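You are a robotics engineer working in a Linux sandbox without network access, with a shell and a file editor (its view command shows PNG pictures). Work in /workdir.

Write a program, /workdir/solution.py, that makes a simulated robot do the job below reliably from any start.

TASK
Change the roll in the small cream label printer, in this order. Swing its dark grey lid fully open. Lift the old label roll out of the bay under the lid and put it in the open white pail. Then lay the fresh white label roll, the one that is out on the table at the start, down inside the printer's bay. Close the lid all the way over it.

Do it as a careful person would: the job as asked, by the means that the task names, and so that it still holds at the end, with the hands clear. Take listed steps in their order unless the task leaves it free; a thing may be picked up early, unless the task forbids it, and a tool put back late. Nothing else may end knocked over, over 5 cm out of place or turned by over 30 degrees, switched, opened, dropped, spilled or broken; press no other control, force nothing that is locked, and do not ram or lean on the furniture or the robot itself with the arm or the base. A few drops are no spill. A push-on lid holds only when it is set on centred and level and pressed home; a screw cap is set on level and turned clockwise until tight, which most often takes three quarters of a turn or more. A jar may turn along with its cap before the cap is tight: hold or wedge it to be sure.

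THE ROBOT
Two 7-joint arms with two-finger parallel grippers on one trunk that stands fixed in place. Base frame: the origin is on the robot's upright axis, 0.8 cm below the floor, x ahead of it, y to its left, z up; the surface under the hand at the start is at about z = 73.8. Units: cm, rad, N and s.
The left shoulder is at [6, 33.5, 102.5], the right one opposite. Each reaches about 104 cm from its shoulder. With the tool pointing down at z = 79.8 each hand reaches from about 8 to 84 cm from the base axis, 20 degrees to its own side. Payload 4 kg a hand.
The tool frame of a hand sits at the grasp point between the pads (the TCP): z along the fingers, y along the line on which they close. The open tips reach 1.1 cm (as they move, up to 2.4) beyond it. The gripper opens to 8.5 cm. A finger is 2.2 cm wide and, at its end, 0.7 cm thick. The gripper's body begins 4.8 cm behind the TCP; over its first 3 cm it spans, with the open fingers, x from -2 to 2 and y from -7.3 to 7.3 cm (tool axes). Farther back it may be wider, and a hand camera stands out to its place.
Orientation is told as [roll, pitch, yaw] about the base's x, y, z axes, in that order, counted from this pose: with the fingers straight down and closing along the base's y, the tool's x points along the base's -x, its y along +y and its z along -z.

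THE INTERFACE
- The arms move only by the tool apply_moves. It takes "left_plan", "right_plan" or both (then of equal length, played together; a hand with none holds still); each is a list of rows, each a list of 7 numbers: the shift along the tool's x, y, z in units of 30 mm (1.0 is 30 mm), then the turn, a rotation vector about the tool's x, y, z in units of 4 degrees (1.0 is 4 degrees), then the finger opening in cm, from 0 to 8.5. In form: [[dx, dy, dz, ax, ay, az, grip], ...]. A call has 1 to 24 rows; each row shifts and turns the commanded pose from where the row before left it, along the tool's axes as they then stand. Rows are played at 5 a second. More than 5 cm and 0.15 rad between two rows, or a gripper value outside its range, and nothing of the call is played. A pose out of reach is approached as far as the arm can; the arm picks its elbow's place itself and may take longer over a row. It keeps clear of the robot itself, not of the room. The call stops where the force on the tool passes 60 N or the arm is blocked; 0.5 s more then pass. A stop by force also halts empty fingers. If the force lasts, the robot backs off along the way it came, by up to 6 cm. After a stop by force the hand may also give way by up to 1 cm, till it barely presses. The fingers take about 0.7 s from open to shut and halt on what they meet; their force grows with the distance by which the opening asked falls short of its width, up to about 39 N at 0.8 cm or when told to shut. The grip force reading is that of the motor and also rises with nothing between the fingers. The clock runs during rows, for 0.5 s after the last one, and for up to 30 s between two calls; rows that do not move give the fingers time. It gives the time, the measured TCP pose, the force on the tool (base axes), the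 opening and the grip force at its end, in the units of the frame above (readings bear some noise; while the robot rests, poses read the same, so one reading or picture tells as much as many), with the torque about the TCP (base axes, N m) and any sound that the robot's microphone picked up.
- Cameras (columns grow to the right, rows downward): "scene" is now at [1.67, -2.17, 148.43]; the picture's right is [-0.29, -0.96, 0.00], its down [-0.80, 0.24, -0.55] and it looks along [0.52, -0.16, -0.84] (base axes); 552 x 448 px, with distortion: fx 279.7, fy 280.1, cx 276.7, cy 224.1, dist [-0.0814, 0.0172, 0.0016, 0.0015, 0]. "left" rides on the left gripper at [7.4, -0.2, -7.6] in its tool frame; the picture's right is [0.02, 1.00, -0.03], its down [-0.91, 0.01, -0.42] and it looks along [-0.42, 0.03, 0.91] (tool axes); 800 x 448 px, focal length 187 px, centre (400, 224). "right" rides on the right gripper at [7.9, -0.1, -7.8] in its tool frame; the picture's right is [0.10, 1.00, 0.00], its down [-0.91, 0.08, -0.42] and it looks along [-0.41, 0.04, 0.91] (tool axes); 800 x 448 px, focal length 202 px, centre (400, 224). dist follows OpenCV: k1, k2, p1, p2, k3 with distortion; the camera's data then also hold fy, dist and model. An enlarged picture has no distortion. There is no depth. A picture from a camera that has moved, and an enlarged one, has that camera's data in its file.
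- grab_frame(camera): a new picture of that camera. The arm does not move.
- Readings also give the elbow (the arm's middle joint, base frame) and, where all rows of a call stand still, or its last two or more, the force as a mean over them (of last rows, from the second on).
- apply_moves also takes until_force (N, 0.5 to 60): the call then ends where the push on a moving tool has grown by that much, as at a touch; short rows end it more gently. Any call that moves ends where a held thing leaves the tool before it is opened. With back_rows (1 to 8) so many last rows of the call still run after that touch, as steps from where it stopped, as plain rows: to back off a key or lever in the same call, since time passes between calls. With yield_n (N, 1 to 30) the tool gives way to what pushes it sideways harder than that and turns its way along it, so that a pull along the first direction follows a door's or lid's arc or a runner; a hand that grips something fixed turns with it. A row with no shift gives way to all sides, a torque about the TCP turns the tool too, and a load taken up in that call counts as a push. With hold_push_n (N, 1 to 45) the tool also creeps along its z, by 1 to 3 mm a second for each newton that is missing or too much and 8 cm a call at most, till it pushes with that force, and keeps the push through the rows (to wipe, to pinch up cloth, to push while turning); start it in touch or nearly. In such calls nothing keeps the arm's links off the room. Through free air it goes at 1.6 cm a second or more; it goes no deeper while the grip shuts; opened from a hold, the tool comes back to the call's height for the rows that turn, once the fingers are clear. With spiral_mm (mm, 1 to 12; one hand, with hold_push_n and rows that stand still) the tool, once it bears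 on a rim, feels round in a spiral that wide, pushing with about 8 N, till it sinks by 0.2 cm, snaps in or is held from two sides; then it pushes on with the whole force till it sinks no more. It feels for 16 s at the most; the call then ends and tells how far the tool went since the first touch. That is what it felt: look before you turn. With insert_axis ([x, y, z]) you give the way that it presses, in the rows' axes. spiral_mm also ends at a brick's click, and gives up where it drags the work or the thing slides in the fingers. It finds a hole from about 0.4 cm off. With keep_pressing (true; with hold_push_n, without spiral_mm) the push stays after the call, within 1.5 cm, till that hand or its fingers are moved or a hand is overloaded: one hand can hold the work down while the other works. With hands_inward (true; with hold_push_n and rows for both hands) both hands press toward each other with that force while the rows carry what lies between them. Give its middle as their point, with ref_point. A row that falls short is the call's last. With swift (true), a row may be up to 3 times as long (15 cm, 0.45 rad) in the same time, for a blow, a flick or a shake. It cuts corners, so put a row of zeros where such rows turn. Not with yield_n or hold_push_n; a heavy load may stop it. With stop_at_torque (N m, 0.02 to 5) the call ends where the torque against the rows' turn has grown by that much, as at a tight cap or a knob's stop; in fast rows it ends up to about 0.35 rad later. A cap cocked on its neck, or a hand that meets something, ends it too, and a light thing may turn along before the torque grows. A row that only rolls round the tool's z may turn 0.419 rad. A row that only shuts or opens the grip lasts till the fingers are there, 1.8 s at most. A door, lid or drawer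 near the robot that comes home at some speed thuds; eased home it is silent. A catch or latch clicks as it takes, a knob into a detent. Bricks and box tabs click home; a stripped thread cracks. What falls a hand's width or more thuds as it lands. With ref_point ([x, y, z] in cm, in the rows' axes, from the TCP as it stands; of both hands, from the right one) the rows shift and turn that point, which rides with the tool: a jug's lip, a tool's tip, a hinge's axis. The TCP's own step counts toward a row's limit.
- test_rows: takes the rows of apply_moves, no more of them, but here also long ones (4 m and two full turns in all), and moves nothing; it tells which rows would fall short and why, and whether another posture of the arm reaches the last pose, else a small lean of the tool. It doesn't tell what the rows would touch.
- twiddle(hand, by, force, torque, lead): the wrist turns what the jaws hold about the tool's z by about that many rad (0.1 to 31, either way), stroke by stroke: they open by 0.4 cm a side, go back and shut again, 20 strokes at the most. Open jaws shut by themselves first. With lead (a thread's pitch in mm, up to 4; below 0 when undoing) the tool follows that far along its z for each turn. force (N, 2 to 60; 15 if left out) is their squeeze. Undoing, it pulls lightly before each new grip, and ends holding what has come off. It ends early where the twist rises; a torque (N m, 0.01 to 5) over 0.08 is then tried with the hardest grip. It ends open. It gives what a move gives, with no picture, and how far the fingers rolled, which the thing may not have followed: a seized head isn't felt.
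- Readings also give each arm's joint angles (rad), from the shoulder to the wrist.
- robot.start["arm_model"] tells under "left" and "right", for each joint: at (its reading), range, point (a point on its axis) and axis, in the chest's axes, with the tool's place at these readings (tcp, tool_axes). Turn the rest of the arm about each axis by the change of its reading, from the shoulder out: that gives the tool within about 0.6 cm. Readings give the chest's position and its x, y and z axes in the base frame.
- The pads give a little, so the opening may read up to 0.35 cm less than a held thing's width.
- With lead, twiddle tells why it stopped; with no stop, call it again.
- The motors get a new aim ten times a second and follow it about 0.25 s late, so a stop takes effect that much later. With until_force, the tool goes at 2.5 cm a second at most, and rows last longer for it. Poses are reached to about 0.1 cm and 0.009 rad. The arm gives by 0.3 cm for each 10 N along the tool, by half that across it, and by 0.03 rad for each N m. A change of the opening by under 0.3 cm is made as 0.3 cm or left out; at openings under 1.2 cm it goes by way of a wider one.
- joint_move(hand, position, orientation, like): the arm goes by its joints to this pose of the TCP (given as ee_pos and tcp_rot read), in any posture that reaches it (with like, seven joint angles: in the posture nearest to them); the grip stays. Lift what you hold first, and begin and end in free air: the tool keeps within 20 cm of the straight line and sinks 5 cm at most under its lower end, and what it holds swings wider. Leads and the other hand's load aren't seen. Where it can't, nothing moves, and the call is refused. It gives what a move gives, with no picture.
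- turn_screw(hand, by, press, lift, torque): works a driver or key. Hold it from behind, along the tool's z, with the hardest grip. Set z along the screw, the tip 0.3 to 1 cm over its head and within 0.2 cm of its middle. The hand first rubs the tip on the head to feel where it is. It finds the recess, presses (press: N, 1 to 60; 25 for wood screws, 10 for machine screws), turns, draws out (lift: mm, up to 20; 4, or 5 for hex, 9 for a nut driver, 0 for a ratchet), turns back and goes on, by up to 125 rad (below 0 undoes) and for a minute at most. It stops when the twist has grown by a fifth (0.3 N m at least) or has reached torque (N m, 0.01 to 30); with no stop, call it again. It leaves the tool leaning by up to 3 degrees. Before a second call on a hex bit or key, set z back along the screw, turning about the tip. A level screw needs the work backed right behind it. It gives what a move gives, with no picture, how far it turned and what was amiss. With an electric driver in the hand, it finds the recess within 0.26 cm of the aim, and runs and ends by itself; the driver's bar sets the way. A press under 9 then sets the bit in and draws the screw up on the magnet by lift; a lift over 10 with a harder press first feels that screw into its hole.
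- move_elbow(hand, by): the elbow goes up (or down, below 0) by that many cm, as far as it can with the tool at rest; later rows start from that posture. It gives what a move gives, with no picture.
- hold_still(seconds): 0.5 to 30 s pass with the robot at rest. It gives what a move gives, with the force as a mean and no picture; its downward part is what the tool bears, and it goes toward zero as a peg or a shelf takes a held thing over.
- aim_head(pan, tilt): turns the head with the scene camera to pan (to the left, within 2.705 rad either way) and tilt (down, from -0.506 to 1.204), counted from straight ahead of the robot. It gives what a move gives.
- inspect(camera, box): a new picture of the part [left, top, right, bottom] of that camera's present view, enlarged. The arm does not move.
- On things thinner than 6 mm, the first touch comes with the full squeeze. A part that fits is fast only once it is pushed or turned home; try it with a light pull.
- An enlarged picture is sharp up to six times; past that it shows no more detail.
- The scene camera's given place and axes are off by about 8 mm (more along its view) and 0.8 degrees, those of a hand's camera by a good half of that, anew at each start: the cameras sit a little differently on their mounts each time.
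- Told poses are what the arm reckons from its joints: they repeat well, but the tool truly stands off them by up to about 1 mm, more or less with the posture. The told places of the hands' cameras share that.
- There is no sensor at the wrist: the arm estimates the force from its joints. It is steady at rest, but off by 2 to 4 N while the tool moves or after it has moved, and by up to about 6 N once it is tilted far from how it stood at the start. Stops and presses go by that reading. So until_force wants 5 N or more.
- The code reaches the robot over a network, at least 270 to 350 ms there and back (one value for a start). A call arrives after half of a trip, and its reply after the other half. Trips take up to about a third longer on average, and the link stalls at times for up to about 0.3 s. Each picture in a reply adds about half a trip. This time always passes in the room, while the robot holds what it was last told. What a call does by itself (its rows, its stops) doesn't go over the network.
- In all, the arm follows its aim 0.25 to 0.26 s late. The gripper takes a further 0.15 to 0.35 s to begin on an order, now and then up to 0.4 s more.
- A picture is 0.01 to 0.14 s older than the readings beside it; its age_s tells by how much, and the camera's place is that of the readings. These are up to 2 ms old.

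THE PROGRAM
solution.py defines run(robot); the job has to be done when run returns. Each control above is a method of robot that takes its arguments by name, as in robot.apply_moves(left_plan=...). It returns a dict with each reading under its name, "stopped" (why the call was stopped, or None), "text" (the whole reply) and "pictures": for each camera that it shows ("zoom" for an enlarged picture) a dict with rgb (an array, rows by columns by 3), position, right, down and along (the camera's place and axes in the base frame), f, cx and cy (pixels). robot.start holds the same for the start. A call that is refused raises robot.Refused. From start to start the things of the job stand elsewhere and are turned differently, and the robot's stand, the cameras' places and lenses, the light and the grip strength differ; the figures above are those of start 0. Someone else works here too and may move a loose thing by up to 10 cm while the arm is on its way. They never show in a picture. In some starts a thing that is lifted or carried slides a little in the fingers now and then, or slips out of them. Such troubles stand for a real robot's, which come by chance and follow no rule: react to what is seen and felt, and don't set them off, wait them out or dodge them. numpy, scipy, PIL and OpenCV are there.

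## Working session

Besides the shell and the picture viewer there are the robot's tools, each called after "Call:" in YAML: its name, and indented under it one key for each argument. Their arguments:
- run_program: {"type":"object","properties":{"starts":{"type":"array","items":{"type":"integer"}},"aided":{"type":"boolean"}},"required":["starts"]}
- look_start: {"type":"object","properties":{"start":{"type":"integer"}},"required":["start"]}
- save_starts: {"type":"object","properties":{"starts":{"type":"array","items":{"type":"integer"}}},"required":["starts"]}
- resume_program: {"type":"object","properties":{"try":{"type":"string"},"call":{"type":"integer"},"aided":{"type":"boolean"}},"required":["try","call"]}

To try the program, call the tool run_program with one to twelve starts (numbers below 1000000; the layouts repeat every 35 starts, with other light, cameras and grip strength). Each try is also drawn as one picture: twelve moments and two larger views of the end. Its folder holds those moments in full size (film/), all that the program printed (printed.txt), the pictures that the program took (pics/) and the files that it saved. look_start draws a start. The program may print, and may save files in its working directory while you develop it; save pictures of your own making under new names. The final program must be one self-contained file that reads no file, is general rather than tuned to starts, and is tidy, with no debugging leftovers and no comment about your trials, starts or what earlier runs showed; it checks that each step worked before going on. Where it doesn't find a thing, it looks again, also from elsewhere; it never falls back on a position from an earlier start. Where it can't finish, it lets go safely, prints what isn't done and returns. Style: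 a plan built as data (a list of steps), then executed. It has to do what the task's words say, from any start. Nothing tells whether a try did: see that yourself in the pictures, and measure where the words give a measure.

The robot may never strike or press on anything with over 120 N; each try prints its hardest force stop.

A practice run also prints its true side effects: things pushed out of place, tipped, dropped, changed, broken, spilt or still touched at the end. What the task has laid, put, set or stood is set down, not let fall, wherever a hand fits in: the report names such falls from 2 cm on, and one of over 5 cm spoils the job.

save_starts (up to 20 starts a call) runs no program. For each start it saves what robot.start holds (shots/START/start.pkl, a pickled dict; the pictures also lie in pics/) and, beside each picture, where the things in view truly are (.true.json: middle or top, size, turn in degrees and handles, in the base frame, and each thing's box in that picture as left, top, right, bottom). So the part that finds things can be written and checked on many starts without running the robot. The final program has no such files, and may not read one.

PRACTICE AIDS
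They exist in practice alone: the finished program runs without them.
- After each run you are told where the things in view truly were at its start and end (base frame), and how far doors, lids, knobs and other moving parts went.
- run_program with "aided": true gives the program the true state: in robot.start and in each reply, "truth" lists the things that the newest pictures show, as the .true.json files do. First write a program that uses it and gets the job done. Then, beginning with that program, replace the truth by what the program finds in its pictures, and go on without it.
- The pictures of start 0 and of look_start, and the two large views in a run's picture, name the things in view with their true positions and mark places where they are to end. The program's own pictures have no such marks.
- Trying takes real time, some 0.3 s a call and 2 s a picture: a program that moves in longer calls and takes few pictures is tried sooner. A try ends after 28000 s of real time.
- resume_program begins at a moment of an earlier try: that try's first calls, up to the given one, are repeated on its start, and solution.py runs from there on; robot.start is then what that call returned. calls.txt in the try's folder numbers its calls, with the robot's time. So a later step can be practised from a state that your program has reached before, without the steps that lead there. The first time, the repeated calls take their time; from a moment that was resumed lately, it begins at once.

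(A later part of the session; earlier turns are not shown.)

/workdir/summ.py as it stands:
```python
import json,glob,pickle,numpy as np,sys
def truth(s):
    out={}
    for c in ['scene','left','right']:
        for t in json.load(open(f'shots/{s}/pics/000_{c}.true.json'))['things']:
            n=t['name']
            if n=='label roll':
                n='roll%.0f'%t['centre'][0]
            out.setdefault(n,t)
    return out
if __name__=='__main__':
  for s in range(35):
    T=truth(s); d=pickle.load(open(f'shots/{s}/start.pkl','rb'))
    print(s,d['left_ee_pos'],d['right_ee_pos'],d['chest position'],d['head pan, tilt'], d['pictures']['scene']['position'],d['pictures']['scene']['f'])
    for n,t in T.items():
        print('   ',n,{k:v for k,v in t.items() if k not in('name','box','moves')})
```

View /workdir/tmp/m.png

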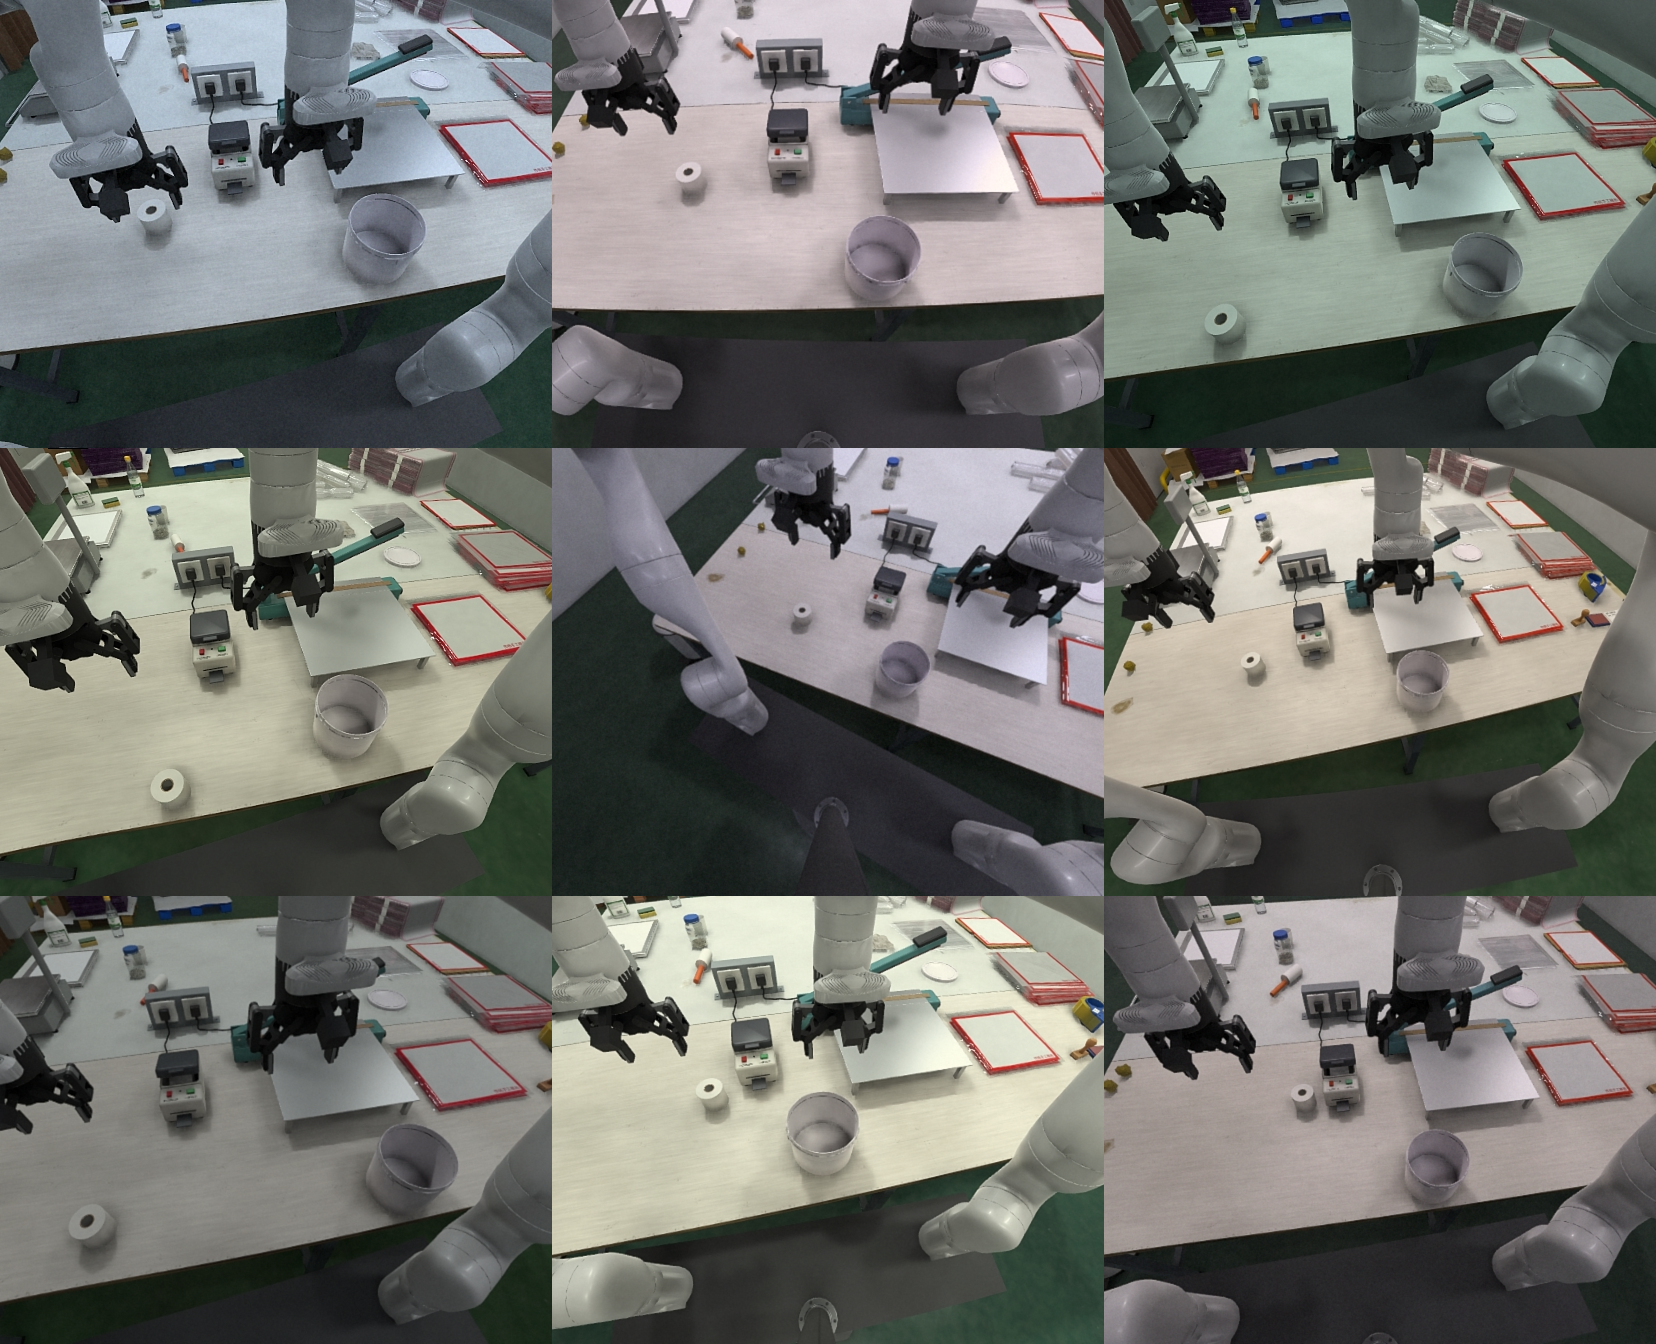

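```bash
cd /workdir; cat > lib0.py <<'E'
import numpy as np, pickle, cv2
from scipy.spatial.transform import Rotation as Rot
DOWN=np.diag([-1.,1.,-1.])
def unit(v):
    v=np.asarray(v,float); return v/np.linalg.norm(v)
def frame(z,x):
    z=unit(z); x=unit(np.asarray(x,float)-z*np.dot(x,z)); return np.column_stack([x,np.cross(z,x),z])
def rpy(R): return Rot.from_matrix(R@DOWN).as_euler('xyz').tolist()
def rotm(a): return Rot.from_euler('xyz',a).as_matrix()@DOWN
def turn(ax,deg): return Rot.from_rotvec(unit(ax)*np.radians(deg)).as_matrix()
class Bot:
    def __init__(s,robot):
        s.r=robot; s.last=robot.start; s.grip={h:min(8.5,robot.start[h+'_grip_width']) for h in('left','right')}; s.n=0; s.log=[]
    def pose(s,h): return np.array(s.last[h+'_ee_pos']),rotm(s.last[h+'_tcp_rot'])
    def rows(s,h,poses,step=2.5,ang=0.1,grip=None):
        p,R=s.pose(h); rows=[]
        if grip is not None: s.grip[h]=grip
        for q,Q in poses:
            q=np.array(q,float); rv=Rot.from_matrix(R.T@Q).as_rotvec()
            n=max(1,int(np.ceil(max(np.linalg.norm(q-p)/step,np.linalg.norm(rv)/ang))))
            for i in range(n):
                rows.append([*(R.T@(q-p)/n/3),*(np.degrees(rv)/n/4),s.grip[h]])
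                R=R@Rot.from_rotvec(rv/n).as_matrix()
            p=q
        return [[float(x) for x in r] for r in rows]
    def path(s,h,poses,step=2.5,ang=0.1,grip=None,**kw):
        rows=s.rows(h,poses,step,ang,grip)
        for i in range(0,len(rows),24):
            s.last=s.r.apply_moves(**{h+'_plan':rows[i:i+24]},**kw)
            s.say(h)
            if s.last['stopped']: break
        return s.last
    def go(s,h,p,R=None,**kw):
        return s.path(h,[(p,s.pose(h)[1] if R is None else R)],**kw)
    def setgrip(s,h,g):
        s.grip[h]=g
        s.last=s.r.apply_moves(**{h+'_plan':[[0,0,0,0,0,0,g]]}); s.say(h)
    def jm(s,h,p,R,**kw):
        try:
            s.last=s.r.joint_move(hand=h,position=[float(x) for x in p],orientation=rpy(R),**kw); s.say(h)
        except s.r.Refused as e: print('refused',e)
    def say(s,h):
        L=s.last; print(round(L['t'],1),h,L[h+'_ee_pos'],L[h+'_tcp_rot'],'F',L[h+'_ft_force'],'w',L[h+'_grip_width'],L[h+'_grip_force'],'q',L[h+'_joint angles'],L['stopped'],L.get('sound',''))
    def snap(s,cam,name,box=None):
        r=s.r.inspect(camera=cam,box=[int(b) for b in box]) if box is not None else s.r.grab_frame(camera=cam)
        p=r['pictures']['zoom' if box is not None else cam]
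        pickle.dump(dict(p,truth=r.get('truth')),open(name+'.pkl','wb')); return p
def project(p,X):
    d=np.asarray(X,float)-p['position']; z=d@p['along']; x=d@p['right']/z; y=d@p['down']/z
    if 'dist' in p:
        k1,k2,p1,p2,k3=p['dist']; r=x*x+y*y; g=1+k1*r+k2*r*r+k3*r**3
        x,y=x*g+2*p1*x*y+p2*(r+2*x*x),y*g+p1*(r+2*y*y)+2*p2*x*y
    return np.stack([p['cx']+p['f']*x,p['cy']+p.get('fy',p['f'])*y],-1)
def zoom(b,cam,name,X,rad,p=None):
    p=p or b.snap(cam,name+'_full'); u=project(p,X); r=rad*p['f']/((np.array(X)-p['position'])@p['along'])
    H,W=p['rgb'].shape[:2]
    return b.snap(cam,name,[max(0,u[0]-r),max(0,u[1]-r),min(W,u[0]+r),min(H,u[1]+r)])
E
cat > body.py <<'E'
def run(robot):
    b=Bot(robot)
    T=robot.start['truth']; print(T)
    lid=[t for t in T if t['name']=='printer lid'][0]
    c=np.array(lid['pivot'])+[-10,1,-2]
    z=zoom(b,'scene','z0',c,16,robot.start['pictures']['scene']); print({k:(v if k!='rgb' else v.shape) for k,v in z.items()})
    b.go('right',[35,-35,118]); print(b.last['text'], b.last['pictures'].keys(), b.last.keys())
    R=frame([0,-1,-0.05],[0,0,1])
    b.jm('left',c+[0,20,8],R)
    zoom(b,'left','z1',c,15)
    R=frame([1,-0.1,-0.1],[0,0,1])
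    b.jm('left',c+[-22,2,8],R)
    zoom(b,'left','z2',c,12)
E
cat lib0.py body.py > solution.py
```

```text
(no output)
```

Call:
run_program:
  starts: [0]
  aided: true

```text
start 0: the program ran to its end; ended at 22 s after 8 calls; force stops 0; side effects: none; picture: runs/003_start0/film.png
truly, at the start (base frame, cm): printer lid middle [75.7, -0.6, 85.2], turned to 18.2 degrees (shut 0.0, open 105.0); label roll middle [74.3, -0.5, 78.5], turned -5.0 degrees; small pail middle [35.6, -14.6, 80.3], turned -61.0 degrees; label roll middle [58.3, 17.0, 76.8], turned -130.0 degrees
truly, at the end (base frame, cm): printer lid middle [75.8, -4.6, 83.8], turned to 2.6 degrees (shut 0.0, open 105.0); label roll middle [75.1, -4.9, 78.6], turned -28.0 degrees; small pail middle [35.6, -14.6, 80.3], turned -61.0 degrees; label roll middle [58.3, 17.0, 76.8], turned -130.0 degrees; print key middle [66.8, -3.2, 81.8], slid to -0.0 (shut 0.0, open 0.3); printer switch middle [69.2, 1.6, 81.8], turned to -12.0 degrees (shut -12.0, open 12.0); label printer middle [71.1, -2.3, 77.7], turned -116.0 degrees
truly, parts that move: printer lid turns from 0 (shut) to 105 (open) degrees: 18.2 at the start, 2.6 to 18.2 on the way, 2.6 at the end; printer switch turns from -12 (shut) to 12 (open) degrees: -12 at the start, -12 to -12 on the way, -12 at the end; print key slides from 0 (shut) to 3 (open) mm: -0 at the start, -0 to -0 on the way, -0 at the end
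0.6, 85.2], 'handles': [[69.9, -0.1, 87.3]], 'moves': 'turns', 'axis': [0.09, 1.0, 0.0], 'pivot': [80.5, -1.1, 81.7], 'now': 18.2, 'shut_open': [0.0, 105.0]}, {'name': 'label roll', 'centre': [74.3, -0.5, 78.5], 'size': [6.9, 6.9, 6.0], 'yaw': -5.0, 'tilt': 90, 'foot_top_z': [74.6, 82.5]}, {'name': 'small pail', 'centre': [35.6, -14.6, 80.3], 'size': [15.7, 15.7, 13.1], 'yaw': -61.0, 'tilt': 0, 'foot_top_z': [73.8, 86.9]}, {'name': 'label roll', 'centre': [58.3, 17.0, 76.8], 'size': [6.9, 6.9, 6.0], 'yaw': -130.0, 'tilt': 0, 'foot_top_z': [73.8, 79.7]}]
{'position': array([  1.67,  -2.17, 148.43]), 'right': array([-0.2869, -0.9579,  0.    ]), 'down': array([-0.8018,  0.2402, -0.5472]), 'along': array([ 0.5242, -0.157 , -0.837 ]), 'f': 1275.5, 'cx': 578.1, 'cy': 463.5, 'age_s': 0.024, 'rgb': (449, 552, 3)}
3.7 right [35.06, -35.03, 117.99] [0.003, 0.0, 0.002] F [-0.6, -0.2, 1.1] w 8.51 0.1 q [1.093, -0.147, 0.997, 1.499, 0.12, 1.721, 3.06] None 
t: 3.7
left_ee_pos: [40.64, 21.46, 116.5]
left_tcp_rot: [-0.001, 0.0, 0.0]
left_ft_force: [1.0, 0.9, -0.8]
left_wrist_torque: [-0.11, 0.18, 0.03]
left_grip_width: 8.51
left_grip_force: 0.1
left_joint angles: [0.002, 0.143, -0.382, 1.333, 0.054, 1.674, 2.766]
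left_elbow: [11.78, 33.58, 144.19]
right_ee_pos: [35.06, -35.03, 117.99]
right_tcp_rot: [0.003, 0.0, 0.002]
right_ft_force: [-0.6, -0.2, 1.1]
right_wrist_torque: [0.07, -0.01, -0.05]
right_grip_width: 8.51
right_grip_force: 0.1
right_joint angles: [1.093, -0.147, 0.997, 1.499, 0.12, 1.721, 3.06]
right_elbow: [4.2, -38.3, 144.21]
right joints allow a turn about the tool's z of: [6.109, -0.698]
chest position: [-0.02, -0.01, 102.48]
chest axes: [[1.0, 0.0, 0.0], [0.0, 1.0, 0.0], [0.0, 0.0, 1.0]]
head pan, tilt: [-0.291, 0.991] dict_keys([]) dict_keys(['stopped', 'text', 't', 'left_ee_pos', 'left_tcp_rot', 'left_ft_force', 'left_wrist_torque', 'left_grip_width', 'left_grip_force', 'left_joint angles', 'left_elbow', 'right_ee_pos', 'right_tcp_rot', 'right_ft_force', 'right_wrist_torque', 'right_grip_width', 'right_grip_force', 'right_joint angles', 'right_elbow', "right joints allow a turn about the tool's z of", 'chest position', 'chest axes', 'head pan, tilt', 'truth', 'pictures'])
8.2 left [70.51, 19.9, 87.71] [0.0, 1.522, 1.573] F [-2.2, -0.7, -2.4] w 8.51 0.1 q [-0.433, 1.497, -0.529, 0.763, -0.885, 1.548, 2.142] None 
20.8 left [48.52, 1.92, 87.66] [0.024, 1.475, 3.065] F [-0.8, 0.8, -1.9] w 8.51 0.0 q [1.401, 1.133, 0.298, 2.276, -1.08, -1.337, -0.346] None
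```

```bash
cd /workdir; ls -R runs/003_start0 | head -50; cat runs/003_start0/calls.txt | cut -c1-200; cat > show.py <<'E'
import sys,pickle,cv2,numpy as np
def tile(ims,cols):
    h=max(i.shape[0] for i in ims); w=max(i.shape[1] for i in ims)
    ims=[np.pad(i,((0,h-i.shape[0]),(0,w-i.shape[1]),(0,0))) for i in ims]
    while len(ims)%cols: ims.append(np.zeros_like(ims[0]))
    return np.vstack([np.hstack(ims[i:i+cols]) for i in range(0,len(ims),cols)])
if __name__=='__main__':
    d=sys.argv[1]; cols=int(sys.argv[2])
    ims=[pickle.load(open(f'{d}/{n}.pkl','rb'))['rgb'] for n in sys.argv[3:]]
    cv2.imwrite('tmp/m.png',tile(ims,cols)[...,::-1])
E
python3 show.py runs/003_start0 2 z0 z1_full z1 z2
```

```text
runs/003_start0:
calls.txt
film
film.png
pics
printed.txt
solution.py
z0.pkl
z1.pkl
z1_full.pkl
z2.pkl
z2_full.pkl

runs/003_start0/film:
00_0s.png
01_0s.png
02_8s.png
03_8s.png
04_8s.png
05_8s.png
06_21s.png
07_21s.png
08_21s.png
09_21s.png
10_22s.png
11_22s.png

runs/003_start0/pics:
000_left.json
000_left.png
000_right.json
000_right.png
000_scene.json
000_scene.png
001_zoom.json
001_zoom.png
005_left.json
005_left.png
006_zoom.json
006_zoom.png
009_left.json
009_left.png
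010_zoom.json
010_zoom.png
1 0.2 s inspect
2 3.7 s apply_moves
3 8.2 s joint_move
4 8.6 s grab_frame
5 9.2 s inspect
6 20.8 s joint_move
7 21.1 s grab_frame
8 21.7 s inspect
```

View /workdir/tmp/m.png

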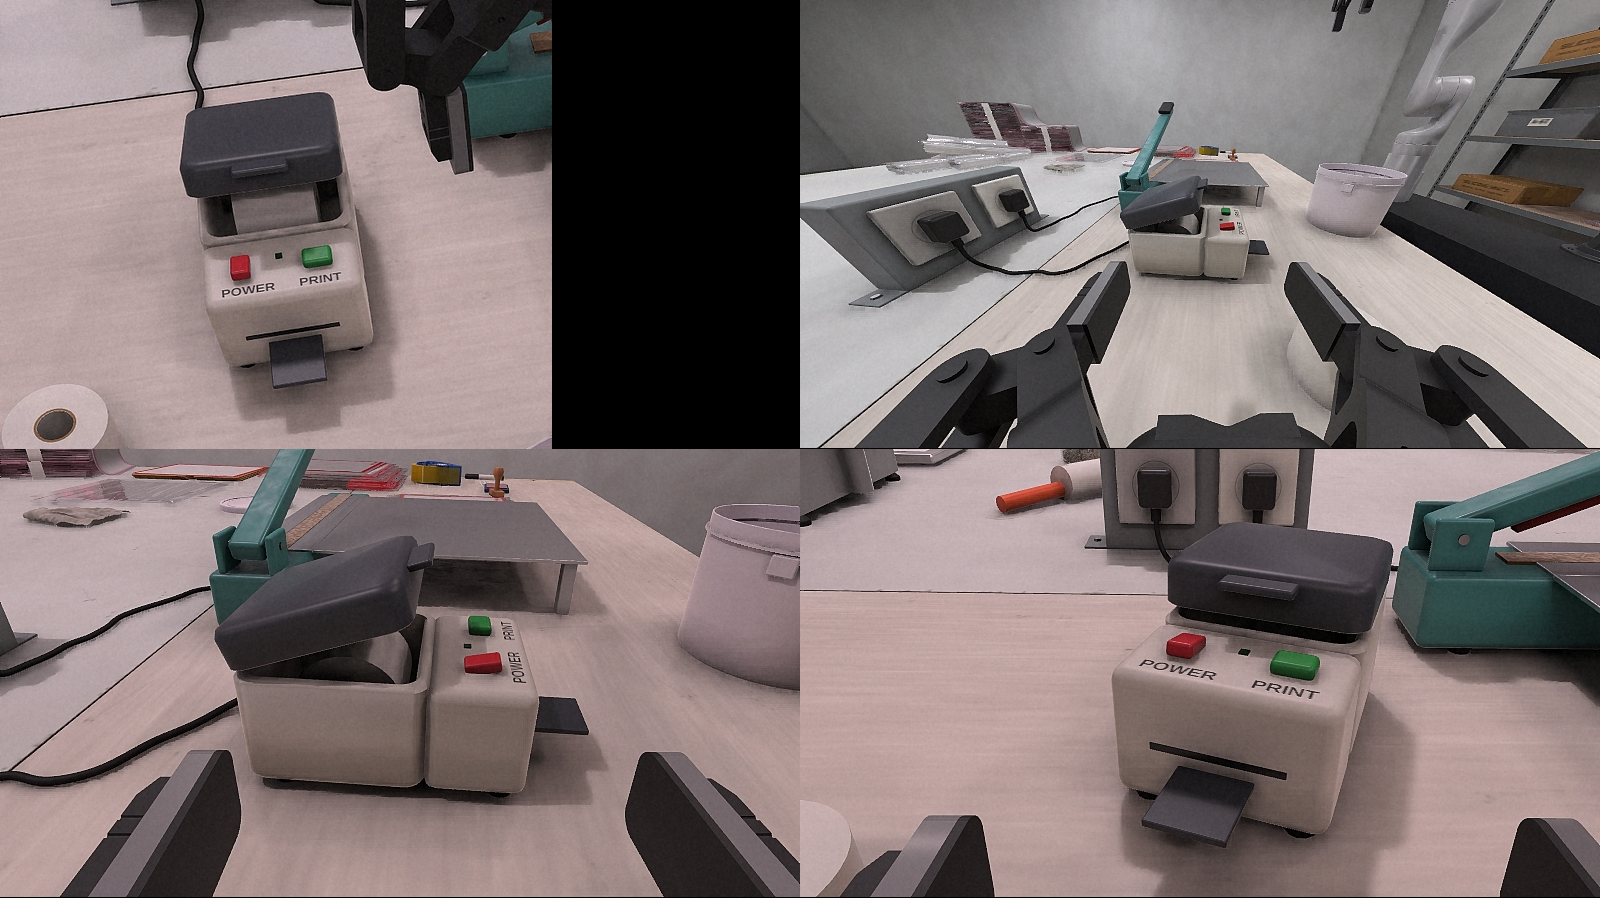

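View /workdir/runs/003_start0/film.png

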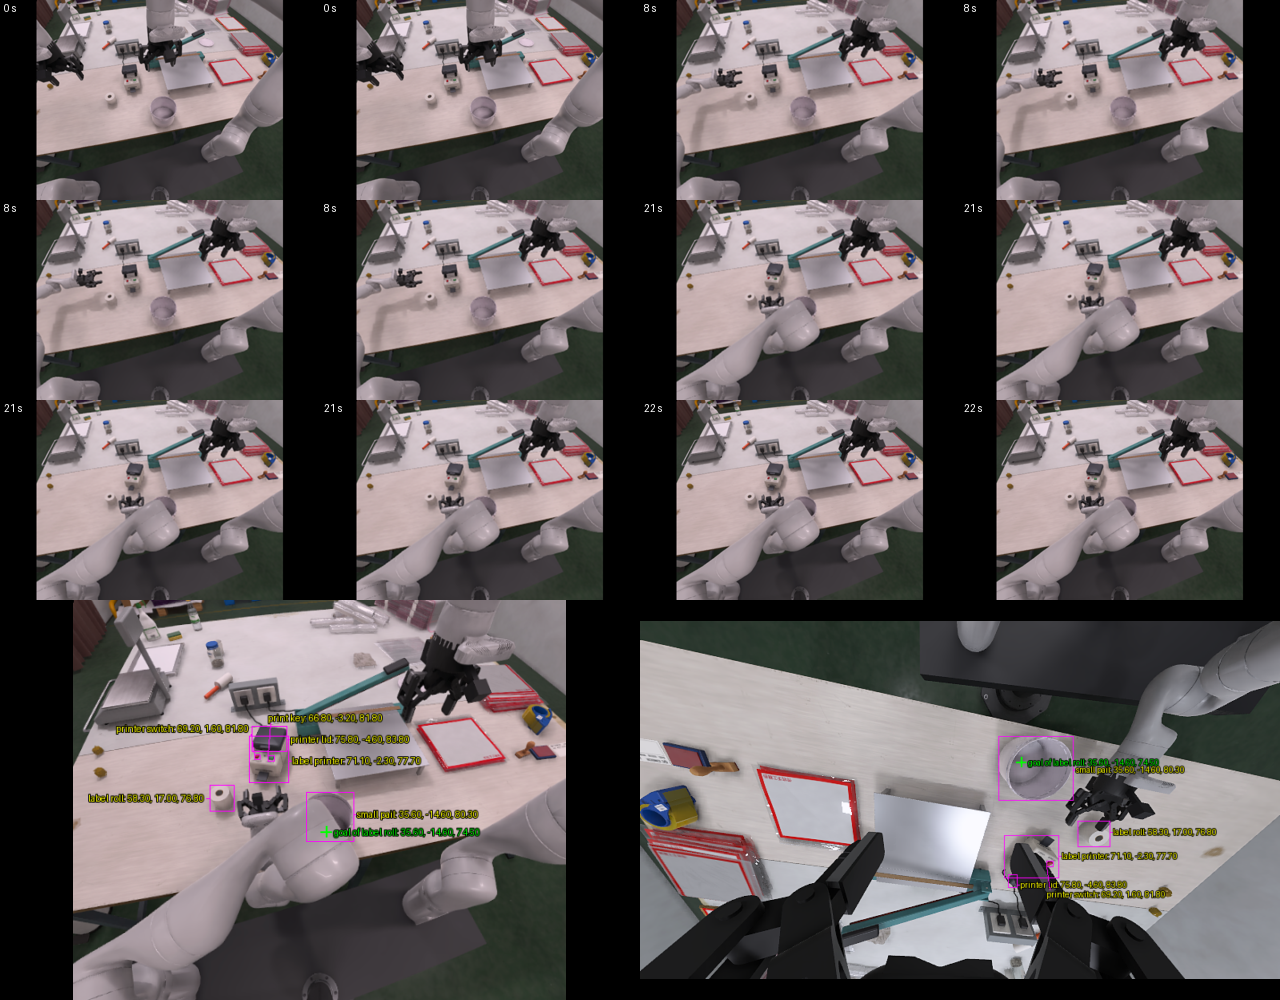

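```bash
cd /workdir; cat > geo.py <<'E'
from summ import truth
import numpy as np
rows={}
for s in range(35):
    T=truth(s); lid=T['printer lid']; pail=T['small pail']; sc=(pail['size'][0]+pail['size'][2])/(16.2+13.54)
    v=np.array(lid['axis']); v/=np.linalg.norm(v); u=np.cross(v,[0,0,1]); tz=pail['foot_top_z'][0]
    O=np.array([*lid['pivot'][:2],tz]); M=np.array([u,v,[0,0,1]])
    L=lambda p:M@(np.array(p)-O)/sc
    add=lambda k,x:rows.setdefault(k,[]).append(np.atleast_1d(x))
    add('pivot',L(lid['pivot'])); add('sc',[sc,tz,(tz-.8)/sc]); add('pail',np.array(pail['size'])/sc)
    if abs(lid['now'])<.1: add('handle',L(lid['handles'][0])); add('lidc',L(lid['centre']))
    for n,t in T.items():
        if n.startswith('roll'):
            add('rollsize',np.array(t['size'])/sc)
            if t['tilt']>45: add('old',L(t['centre']))
        if n in('print key','printer switch','label printer'): add(n,L(t['centre']))
        if n=='label printer': add('psize',np.array(t['size'])/sc)
for k,v in rows.items(): print(k,np.mean(v,0).round(3),np.std(v,0).round(3),np.min(v,0).round(2),np.max(v,0).round(2))
E
python3 geo.py
cat > tmp/a.py <<'E'
import pickle,cv2,numpy as np,sys
sys.path.insert(0,'.')
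from lib0 import *
ims=[]
for n in ['z0','z1']:
    p=pickle.load(open(f'runs/003_start0/{n}.pkl','rb'))
    im=cv2.resize(p['rgb'],None,fx=2.5,fy=2.5,interpolation=cv2.INTER_CUBIC)
    for t in p['truth']:
        for X in [t['centre'],t.get('pivot'),*(t.get('handles') or [])]:
            if X: cv2.circle(im,tuple((project(p,X)*2.5).astype(int).tolist()),3,(255,255,0),-1)
    ims.append(im)
from show import tile
cv2.imwrite('tmp/m.png',tile([ims[0][180:1000,400:1000],ims[1][180:1000,500:1500]],2)[:,:,::-1])
E
python3 tmp/a.py
```

```text
pivot [0.    0.    8.252] [0.    0.    0.038] [0.   0.   8.16] [0.   0.   8.33]
sc [ 1.    75.577 74.77 ] [0.055 4.418 0.632] [ 0.93 69.8  73.62] [ 1.08 82.4  75.97]
pail [16.204 16.204 13.536] [0.024 0.024 0.024] [16.15 16.15 13.49] [16.25 16.25 13.59]
rollsize [7.159 7.159 6.166] [0.03  0.03  0.032] [7.11 7.11 6.11] [7.23 7.23 6.23]
old [-6.406 -0.009  4.919] [0.042 0.047 0.046] [-6.52 -0.11  4.83] [-6.35  0.08  4.99]
printer switch [-14.647   2.792   8.349] [0.046 0.044 0.033] [-14.77   2.71   8.29] [-14.55   2.89   8.42]
print key [-14.701  -2.77    8.356] [0.045 0.043 0.037] [-14.79  -2.87   8.29] [-14.61  -2.7    8.44]
label printer [-1.1096e+01 -2.0000e-03  4.0130e+00] [0.047 0.031 0.038] [-11.16  -0.05   3.95] [-11.02   0.04   4.07]
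psize [11.433 21.931  8.056] [0.024 0.057 0.03 ] [11.39 21.84  8.01] [11.46 22.02  8.1 ]
handle [-12.215  -0.     10.309] [0.037 0.049 0.028] [-12.28  -0.07  10.26] [-12.18   0.09  10.35]
lidc [-5.852  0.012 10.105] [0.04  0.039 0.036] [-5.95 -0.07 10.04] [-5.8   0.06 10.16]
```

View /workdir/tmp/m.png

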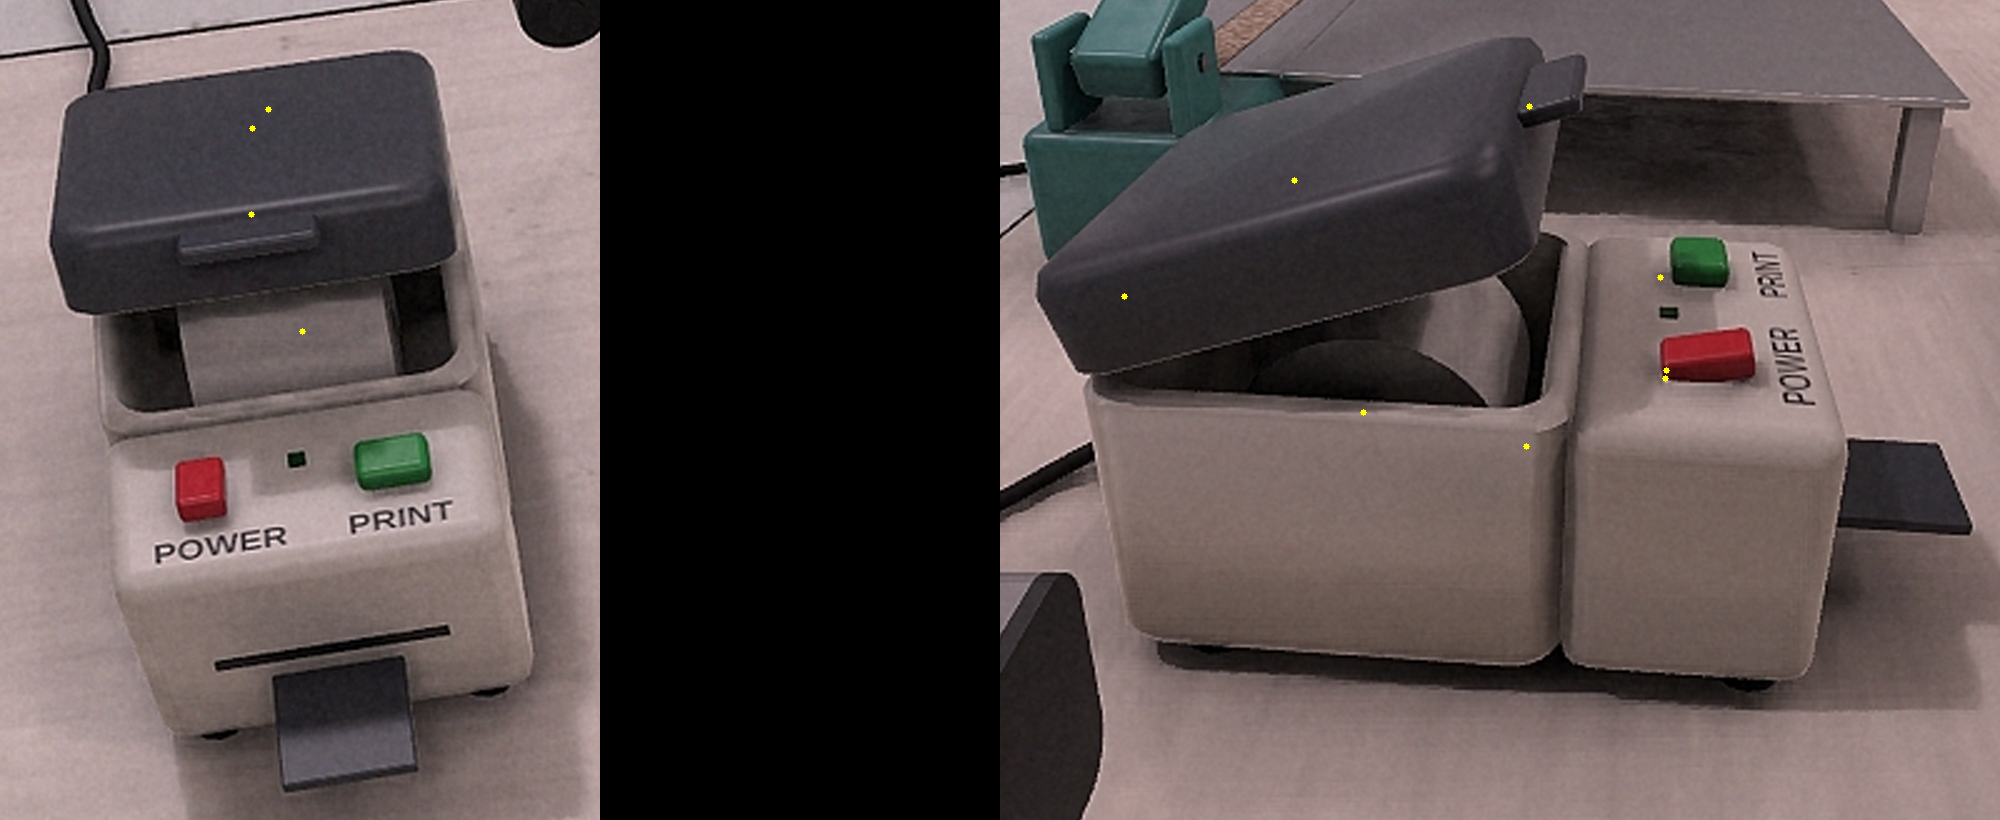

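```bash
cd /workdir; cat >> lib0.py <<'E'
def world(T):
    lid=[t for t in T if t['name']=='printer lid'][0]; pail=[t for t in T if t['name']=='small pail'][0]
    s=(pail['size'][0]+pail['size'][2])/(16.2+13.54); v=unit(lid['axis']); u=np.cross(v,[0,0,1])
    M=np.column_stack([u,v,[0,0,1]]); O=np.array(lid['pivot'])-[0,0,8.25*s]
    return O,M,s,lid['now']
def tilted(M,th,yaw=0,roll=0):
    t=np.radians(th); return turn([0,0,1],yaw)@M@frame([np.sin(t),0,-np.cos(t)],[np.cos(t),0,np.sin(t)])@turn([0,0,1],roll)
def viewpos(X,R,d):
    a=np.radians(12); return np.array(X)-R@(np.array([7.6,0,-7.7])+d*np.array([-np.sin(a),0,np.cos(a)]))
E
cat > body.py <<'E'
def run(robot):
    b=Bot(robot)
    O,M,s,a=world(robot.start['truth']); P=lambda *x:O+s*M@np.array(x,float)
    I=np.eye(3)
    park={'left':np.array([35,50,115.]),'right':np.array([35,-55,118.])}
    for h in park:
        p,R=b.pose(h)
        sg=-1 if h=='left' else 1
        b.path(h,[((p+park[h])/2,R@turn([0,0,1],sg*90)),(park[h],tilted(I,10))],step=4,ang=.14)
    b.last=robot.aim_head(pan=0,tilt=0.95)
    zoom(b,'scene','s0',P(-10,0,7),15)
    for h in ['right','left']:
        sg=-1 if h=='left' else 1
        for i,(th,yaw,roll) in enumerate([(30,sg*30,sg*70),(25,sg*10,0),(30,sg*20,-sg*60),(60,0,0),(65,sg*45,0)]):
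            R=tilted(M,th,yaw,roll); X=P(-12,0,7)
            b.go(h,viewpos(X,R,27),R,step=4,ang=.14)
            zoom(b,h,f'{h}{i}',X,11)
        b.go(h,park[h],tilted(I,10),step=4,ang=.14)
E
cat lib0.py body.py > solution.py
```

```text
(no output)
```

Call:
run_program:
  starts: [14,2,6]
  aided: true

```text
start 14: the program ran to its end; ended at 70 s after 37 calls; force stops 0; side effects: pail was pushed out of place; picture: runs/004_start14/film.png
truly, at the start (base frame, cm): printer lid middle [71.4, 9.1, 92.1], turned to -0.0 degrees (shut 0.0, open 105.0); small pail middle [33.6, -7.5, 88.6], turned 170.0 degrees; label roll middle [54.4, 22.2, 84.6], turned 78.0 degrees; printer switch middle [61.9, 11.6, 90.2], turned to -12.0 degrees (shut -12.0, open 12.0); print key middle [62.1, 5.7, 90.3], slid to -0.0 (shut 0.0, open 0.3); label printer middle [65.8, 8.8, 85.6], turned -87.0 degrees
truly, at the end (base frame, cm): printer lid middle [71.4, 9.1, 92.1], turned to -0.0 degrees (shut 0.0, open 105.0); label roll middle [70.8, 9.0, 86.6], turned 3.0 degrees; small pail middle [37.0, -19.6, 88.6], turned 158.0 degrees; label roll middle [54.4, 22.2, 84.6], turned 78.0 degrees
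truly, parts that move: printer lid turns from 0 (shut) to 105 (open) degrees: -0 at the start, -0 to -0 on the way, -0 at the end; printer switch turns from -12 (shut) to 12 (open) degrees: -12 at the start, -12 to -12 on the way, -12 at the end; print key slides from 0 (shut) to 3 (open) mm: -0 at the start, -0 to -0 on the way, -0 at the end
5.5 left [34.99, 50.03, 114.93] [0.005, 0.171, -3.138] F [0.8, 0.2, 0.1] w 8.53 0.1 q [-0.48, -0.056, 0.14, 1.595, -0.094, 1.464, 0.621] None 
11.2 right [35.0, -55.03, 118.01] [-0.002, 0.175, -3.142] F [-0.2, 0.7, -0.9] w 8.53 0.1 q [-0.148, 0.012, 0.625, 1.435, -0.129, 1.571, 0.764] None 
18.7 right [55.4, 4.93, 104.56] [-0.495, 0.175, 2.442] F [-2.1, 1.7, 1.1] w 8.53 0.0 q [0.717, 0.415, 0.051, 1.468, 0.054, 0.742, -1.361] None 
22.7 right [55.32, 6.86, 104.93] [-0.005, 0.438, -2.932] F [-2.9, -1.8, 0.7] w 8.53 0.2 q [0.75, 0.527, -0.068, 1.232, 0.316, 1.03, -0.709] None 
26.3 right [56.07, 3.35, 104.49] [0.463, 0.251, -1.642] F [-2.5, 0.8, 1.1] w 8.53 0.1 q [0.471, 0.447, -0.356, 1.452, 0.463, 0.817, 0.44] None 
31.1 right [47.55, 8.09, 96.37] [0.007, 1.052, -3.102] F [-0.8, -1.0, 1.4] w 8.53 0.0 q [1.705, 0.702, 0.73, 1.913, 1.258, 0.522, -2.269] None 
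38.5 right [52.69, -4.13, 95.42] [-0.021, 1.099, -2.337] F [-3.3, 2.9, 13.6] w 8.53 0.1 q [-0.546, 1.292, -1.573, 2.318, 2.478, 0.911, -1.45] None 
43.9 right [34.85, -55.73, 115.76] [-0.025, 0.201, -3.136] F [-1.9, 1.2, -1.0] w 8.53 0.1 q [-1.703, 0.778, -2.072, 1.468, 0.749, 1.791, -0.155] None 
47.9 left [55.23, 11.92, 104.54] [0.499, 0.176, -2.36] F [0.1, -0.4, 0.2] w 8.53 0.1 q [0.15, 0.232, -0.272, 1.747, 0.037, 0.644, -1.161] None 
51.9 left [55.15, 9.99, 104.88] [0.0, 0.438, 3.009] F [1.8, 0.1, 0.1] w 8.53 0.1 q [0.234, 0.321, -0.401, 1.588, 0.407, 0.892, -0.658] None 
55.5 left [55.59, 13.52, 104.43] [-0.459, 0.253, 1.723] F [1.4, 1.0, 0.8] w 8.53 0.1 q [-0.143, 0.286, -0.689, 1.738, 0.41, 0.696, 0.63] None 
60.9 left [47.59, 8.11, 96.39] [0.003, 1.052, -3.1] F [1.8, 0.9, -1.0] w 8.53 0.1 q [0.726, 0.476, -0.422, 2.299, 1.794, 1.103, -2.642] None 
63.9 left [49.0, 12.14, 95.94] [0.016, 1.073, 2.946] F [2.1, -0.3, -1.0] w 8.53 0.1 q [0.101, 0.555, -0.862, 2.527, 2.306, 1.19, -2.648] None 
69.8 left [34.96, 49.99, 114.98] [0.005, 0.181, 3.138] F [1.2, -1.2, 1.1] w 8.53 0.0 q [-1.63, 0.764, -2.152, 1.576, 0.738, 1.787, -0.365] None

start 2: the program ran to its end; ended at 66 s after 37 calls; force stops 0; side effects: none; picture: runs/004_start2/film.png
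truly, at the start (base frame, cm): printer lid middle [72.0, 9.6, 84.1], turned to 10.1 degrees (shut 0.0, open 105.0); label roll middle [71.1, 9.6, 78.1], turned 2.0 degrees; small pail middle [33.0, -13.0, 79.9], turned -65.0 degrees; label roll middle [58.0, 35.9, 76.3], turned 142.0 degrees; printer switch middle [63.0, 12.0, 81.4], turned to -12.0 degrees (shut -12.0, open 12.0); print key middle [63.1, 6.6, 81.4], slid to -0.0 (shut 0.0, open 0.3); label printer middle [66.5, 9.4, 77.2], turned -88.0 degrees
truly, at the end (base frame, cm): printer lid middle [72.0, 9.6, 84.1], turned to 10.1 degrees (shut 0.0, open 105.0); label roll middle [71.1, 9.6, 78.1], turned 2.0 degrees; small pail middle [33.0, -13.0, 79.9], turned -65.0 degrees; label roll middle [58.0, 35.9, 76.3], turned 142.0 degrees; printer roll bay top [71.6, 9.6, 74.6], turned -88.0 degrees; printer switch middle [63.0, 12.0, 81.4], turned to -12.0 degrees (shut -12.0, open 12.0); print key middle [63.1, 6.6, 81.4], slid to -0.0 (shut 0.0, open 0.3); label printer middle [66.5, 9.4, 77.2], turned -88.0 degrees; label printer cord middle [90.8, 14.0, 74.0]
truly, parts that move: printer lid turns from 0 (shut) to 105 (open) degrees: 10.1 at the start, 10.1 to 10.1 on the way, 10.1 at the end; printer switch turns from -12 (shut) to 12 (open) degrees: -12 at the start, -12 to -12 on the way, -12 at the end; print key slides from 0 (shut) to 3 (open) mm: -0 at the start, -0 to -0 on the way, -0 at the end; sealer arm turns from -22 (shut) to 0 (open) degrees: -22 at the start, -22 to -22 on the way, -22 at the end
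5.5 left [34.99, 50.01, 115.06] [0.002, 0.171, -3.138] F [-1.0, 0.2, 1.0] w 8.53 0.1 q [-1.815, -0.068, -1.077, 1.567, -0.176, 1.482, 0.737] None 
11.2 right [34.99, -55.07, 118.04] [-0.004, 0.178, -3.142] F [0.4, 1.4, -1.3] w 8.53 0.1 q [-0.501, 0.021, 0.269, 1.424, -0.133, 1.571, 0.763] None 
18.7 right [56.51, 5.33, 95.76] [-0.494, 0.169, 2.435] F [0.1, 1.7, -0.1] w 8.53 0.0 q [0.621, 0.531, -0.082, 1.583, 0.204, 0.52, -1.496] None 
22.8 right [56.15, 7.45, 96.24] [0.004, 0.436, -2.925] F [1.2, 0.0, 0.1] w 8.53 0.1 q [0.658, 0.63, -0.229, 1.361, 0.511, 0.855, -0.881] None 
26.6 right [56.89, 3.79, 95.79] [0.466, 0.26, -1.639] F [1.6, 1.1, -0.7] w 8.53 0.0 q [0.38, 0.576, -0.494, 1.588, 0.759, 0.644, 0.171] None 
32.0 right [48.58, 8.68, 87.71] [0.0, 1.044, -3.105] F [-0.1, 1.5, -0.3] w 8.53 0.1 q [1.388, 0.813, 0.281, 1.904, 1.621, 0.74, -2.646] None 
37.0 right [53.63, -3.79, 86.27] [0.013, 1.136, -2.307] F [1.1, 3.0, 0.6] w 8.53 0.1 q [-0.447, 1.326, -1.143, 2.327, 3.051, 0.92, -1.852] None 
43.6 right [35.07, -54.96, 118.18] [0.002, 0.171, 3.138] F [1.8, 2.5, -0.9] w 8.53 0.0 q [-2.733, -0.204, -1.644, 1.384, 2.787, -1.651, -2.11] None 
47.0 left [55.99, 12.25, 95.84] [0.496, 0.176, -2.358] F [-1.6, 1.6, 0.3] w 8.53 0.1 q [-2.033, -0.599, -1.944, 1.874, -1.148, 0.801, -0.099] None 
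50.4 left [56.09, 10.65, 96.29] [0.004, 0.438, 3.004] F [-1.5, 1.5, -0.1] w 8.53 0.1 q [-1.946, -0.644, -1.96, 1.733, -0.813, 0.798, 0.394] None 
54.1 left [56.52, 14.07, 95.75] [-0.468, 0.246, 1.725] F [-1.6, 1.2, 0.5] w 8.53 0.1 q [-2.264, -0.422, -2.389, 1.892, -0.7, 0.487, 1.663] None 
59.4 left [48.46, 8.59, 87.86] [0.014, 1.04, -3.087] F [-1.4, 2.3, 1.7] w 8.53 0.1 q [-1.984, -0.709, -2.84, 2.347, -0.955, -0.82, -0.038] None 
62.1 left [49.43, 11.55, 87.47] [0.011, 1.06, 3.007] F [-2.3, 2.9, 1.5] w 8.53 0.1 q [-2.164, -0.749, -2.777, 2.527, -0.393, -1.035, -0.311] None 
66.1 left [49.08, 12.48, 88.13] [0.021, 1.042, 3.021] F [-3.0, 2.9, 1.4] w 8.53 0.1 q [-1.719, -0.965, -2.07, 2.532, 0.119, -0.883, -0.991] None

start 6: the program ran to its end; ended at 64 s after 37 calls; force stops 0; side effects: none; picture: runs/004_start6/film.png
truly, at the start (base frame, cm): printer lid middle [80.9, 6.3, 82.6], turned to 20.2 degrees (shut 0.0, open 105.0); label roll middle [79.5, 6.3, 76.0], turned -2.0 degrees; small pail middle [46.7, -14.7, 77.7], turned 130.0 degrees; label roll middle [64.5, 26.7, 74.2], turned -67.0 degrees; printer switch middle [71.9, 9.1, 79.2], turned to -12.0 degrees (shut -12.0, open 12.0); print key middle [71.6, 3.9, 79.2], slid to -0.0 (shut 0.0, open 0.3)
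truly, at the end (base frame, cm): printer lid middle [80.9, 6.3, 82.6], turned to 20.2 degrees (shut 0.0, open 105.0); label roll middle [79.5, 6.3, 76.0], turned -2.0 degrees; small pail middle [48.1, -19.5, 77.7], turned 122.0 degrees; label roll middle [64.5, 26.7, 74.2], turned -67.0 degrees
truly, parts that move: printer lid turns from 0 (shut) to 105 (open) degrees: 20.2 at the start, 20.2 to 20.2 on the way, 20.2 at the end; printer switch turns from -12 (shut) to 12 (open) degrees: -12 at the start, -12 to -12 on the way, -12 at the end; print key slides from 0 (shut) to 3 (open) mm: -0 at the start, -0 to -0 on the way, -0 at the end; sealer arm turns from -22 (shut) to 0 (open) degrees: -22 at the start, -22 to -22 on the way, -22 at the end
5.5 left [35.04, 50.03, 115.04] [-0.003, 0.178, 3.141] F [1.7, 2.4, -0.6] w 8.51 0.0 q [-1.206, -0.051, -0.534, 1.581, -0.134, 1.463, 0.675] None 
11.2 right [35.03, -55.05, 117.99] [-0.002, 0.173, 3.14] F [-0.6, 0.6, 1.3] w 8.51 0.1 q [-0.236, 0.017, 0.536, 1.431, -0.131, 1.573, 0.761] None 
18.4 right [64.63, 3.45, 93.8] [-0.497, 0.171, 2.372] F [-1.8, -0.3, -0.5] w 8.51 0.1 q [0.689, 0.667, 0.206, 1.408, -0.18, 0.56, -1.161] None 
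21.8 right [64.72, 5.01, 94.07] [0.002, 0.433, -3.0] F [-1.7, 0.4, 0.4] w 8.51 0.1 q [0.733, 0.757, 0.133, 1.169, 0.157, 0.845, -0.593] None 
25.5 right [65.17, 1.58, 93.73] [0.472, 0.257, -1.712] F [-3.3, 0.3, 1.3] w 8.51 0.0 q [0.482, 0.672, -0.183, 1.414, 0.464, 0.59, 0.445] None 
29.6 right [57.08, 6.94, 85.6] [0.002, 1.045, 3.117] F [-1.3, -0.9, 3.4] w 8.51 0.0 q [1.672, 1.216, 1.122, 1.791, -0.274, 0.063, -1.038] None 
33.1 right [61.16, -5.58, 84.36] [-0.007, 1.12, -2.396] F [-4.6, 0.8, 6.1] w 8.51 0.1 q [0.791, 1.059, 0.803, 2.173, 0.611, -1.405, -0.658] None 
38.7 right [34.71, -55.42, 117.01] [-0.007, 0.185, -3.14] F [-0.4, 1.2, 2.7] w 8.51 0.1 q [0.761, 0.11, 1.737, 1.485, 2.876, -1.574, -2.183] None 
43.1 left [64.94, 10.22, 93.94] [0.498, 0.171, -2.429] F [0.5, 0.3, -1.9] w 8.51 0.1 q [0.016, 0.602, -0.461, 1.602, 0.314, 0.485, -1.246] None 
47.2 left [64.68, 8.27, 93.91] [-0.003, 0.44, 2.937] F [0.8, 0.8, -2.4] w 8.51 0.1 q [0.14, 0.656, -0.52, 1.48, 0.674, 0.74, -0.728] None 
51.0 left [65.46, 11.8, 93.67] [-0.459, 0.255, 1.651] F [1.7, 0.5, -1.1] w 8.51 0.1 q [-0.176, 0.707, -0.838, 1.607, 0.93, 0.637, 0.375] None 
55.6 left [57.08, 6.95, 85.53] [0.0, 1.046, 3.117] F [-0.7, 2.4, -2.1] w 8.51 0.0 q [1.388, 0.972, 0.848, 2.206, -0.354, -0.525, -0.668] None 
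58.9 left [62.14, 19.35, 84.07] [0.0, 1.134, 2.321] F [-0.6, 0.8, -4.3] w 8.51 0.0 q [0.319, 1.049, 0.726, 2.108, 0.983, -1.573, -0.457] None 
63.9 left [34.83, 50.01, 114.96] [0.0, 0.175, -3.133] F [0.2, 1.1, -1.6] w 8.51 0.1 q [1.002, 0.312, 2.1, 1.625, 2.717, -1.593, -2.068] None
```

```bash
cd /workdir; python3 show.py runs/004_start14 2 right0 right1 right2 right3 right4 s0
```

```text
(no output)
```

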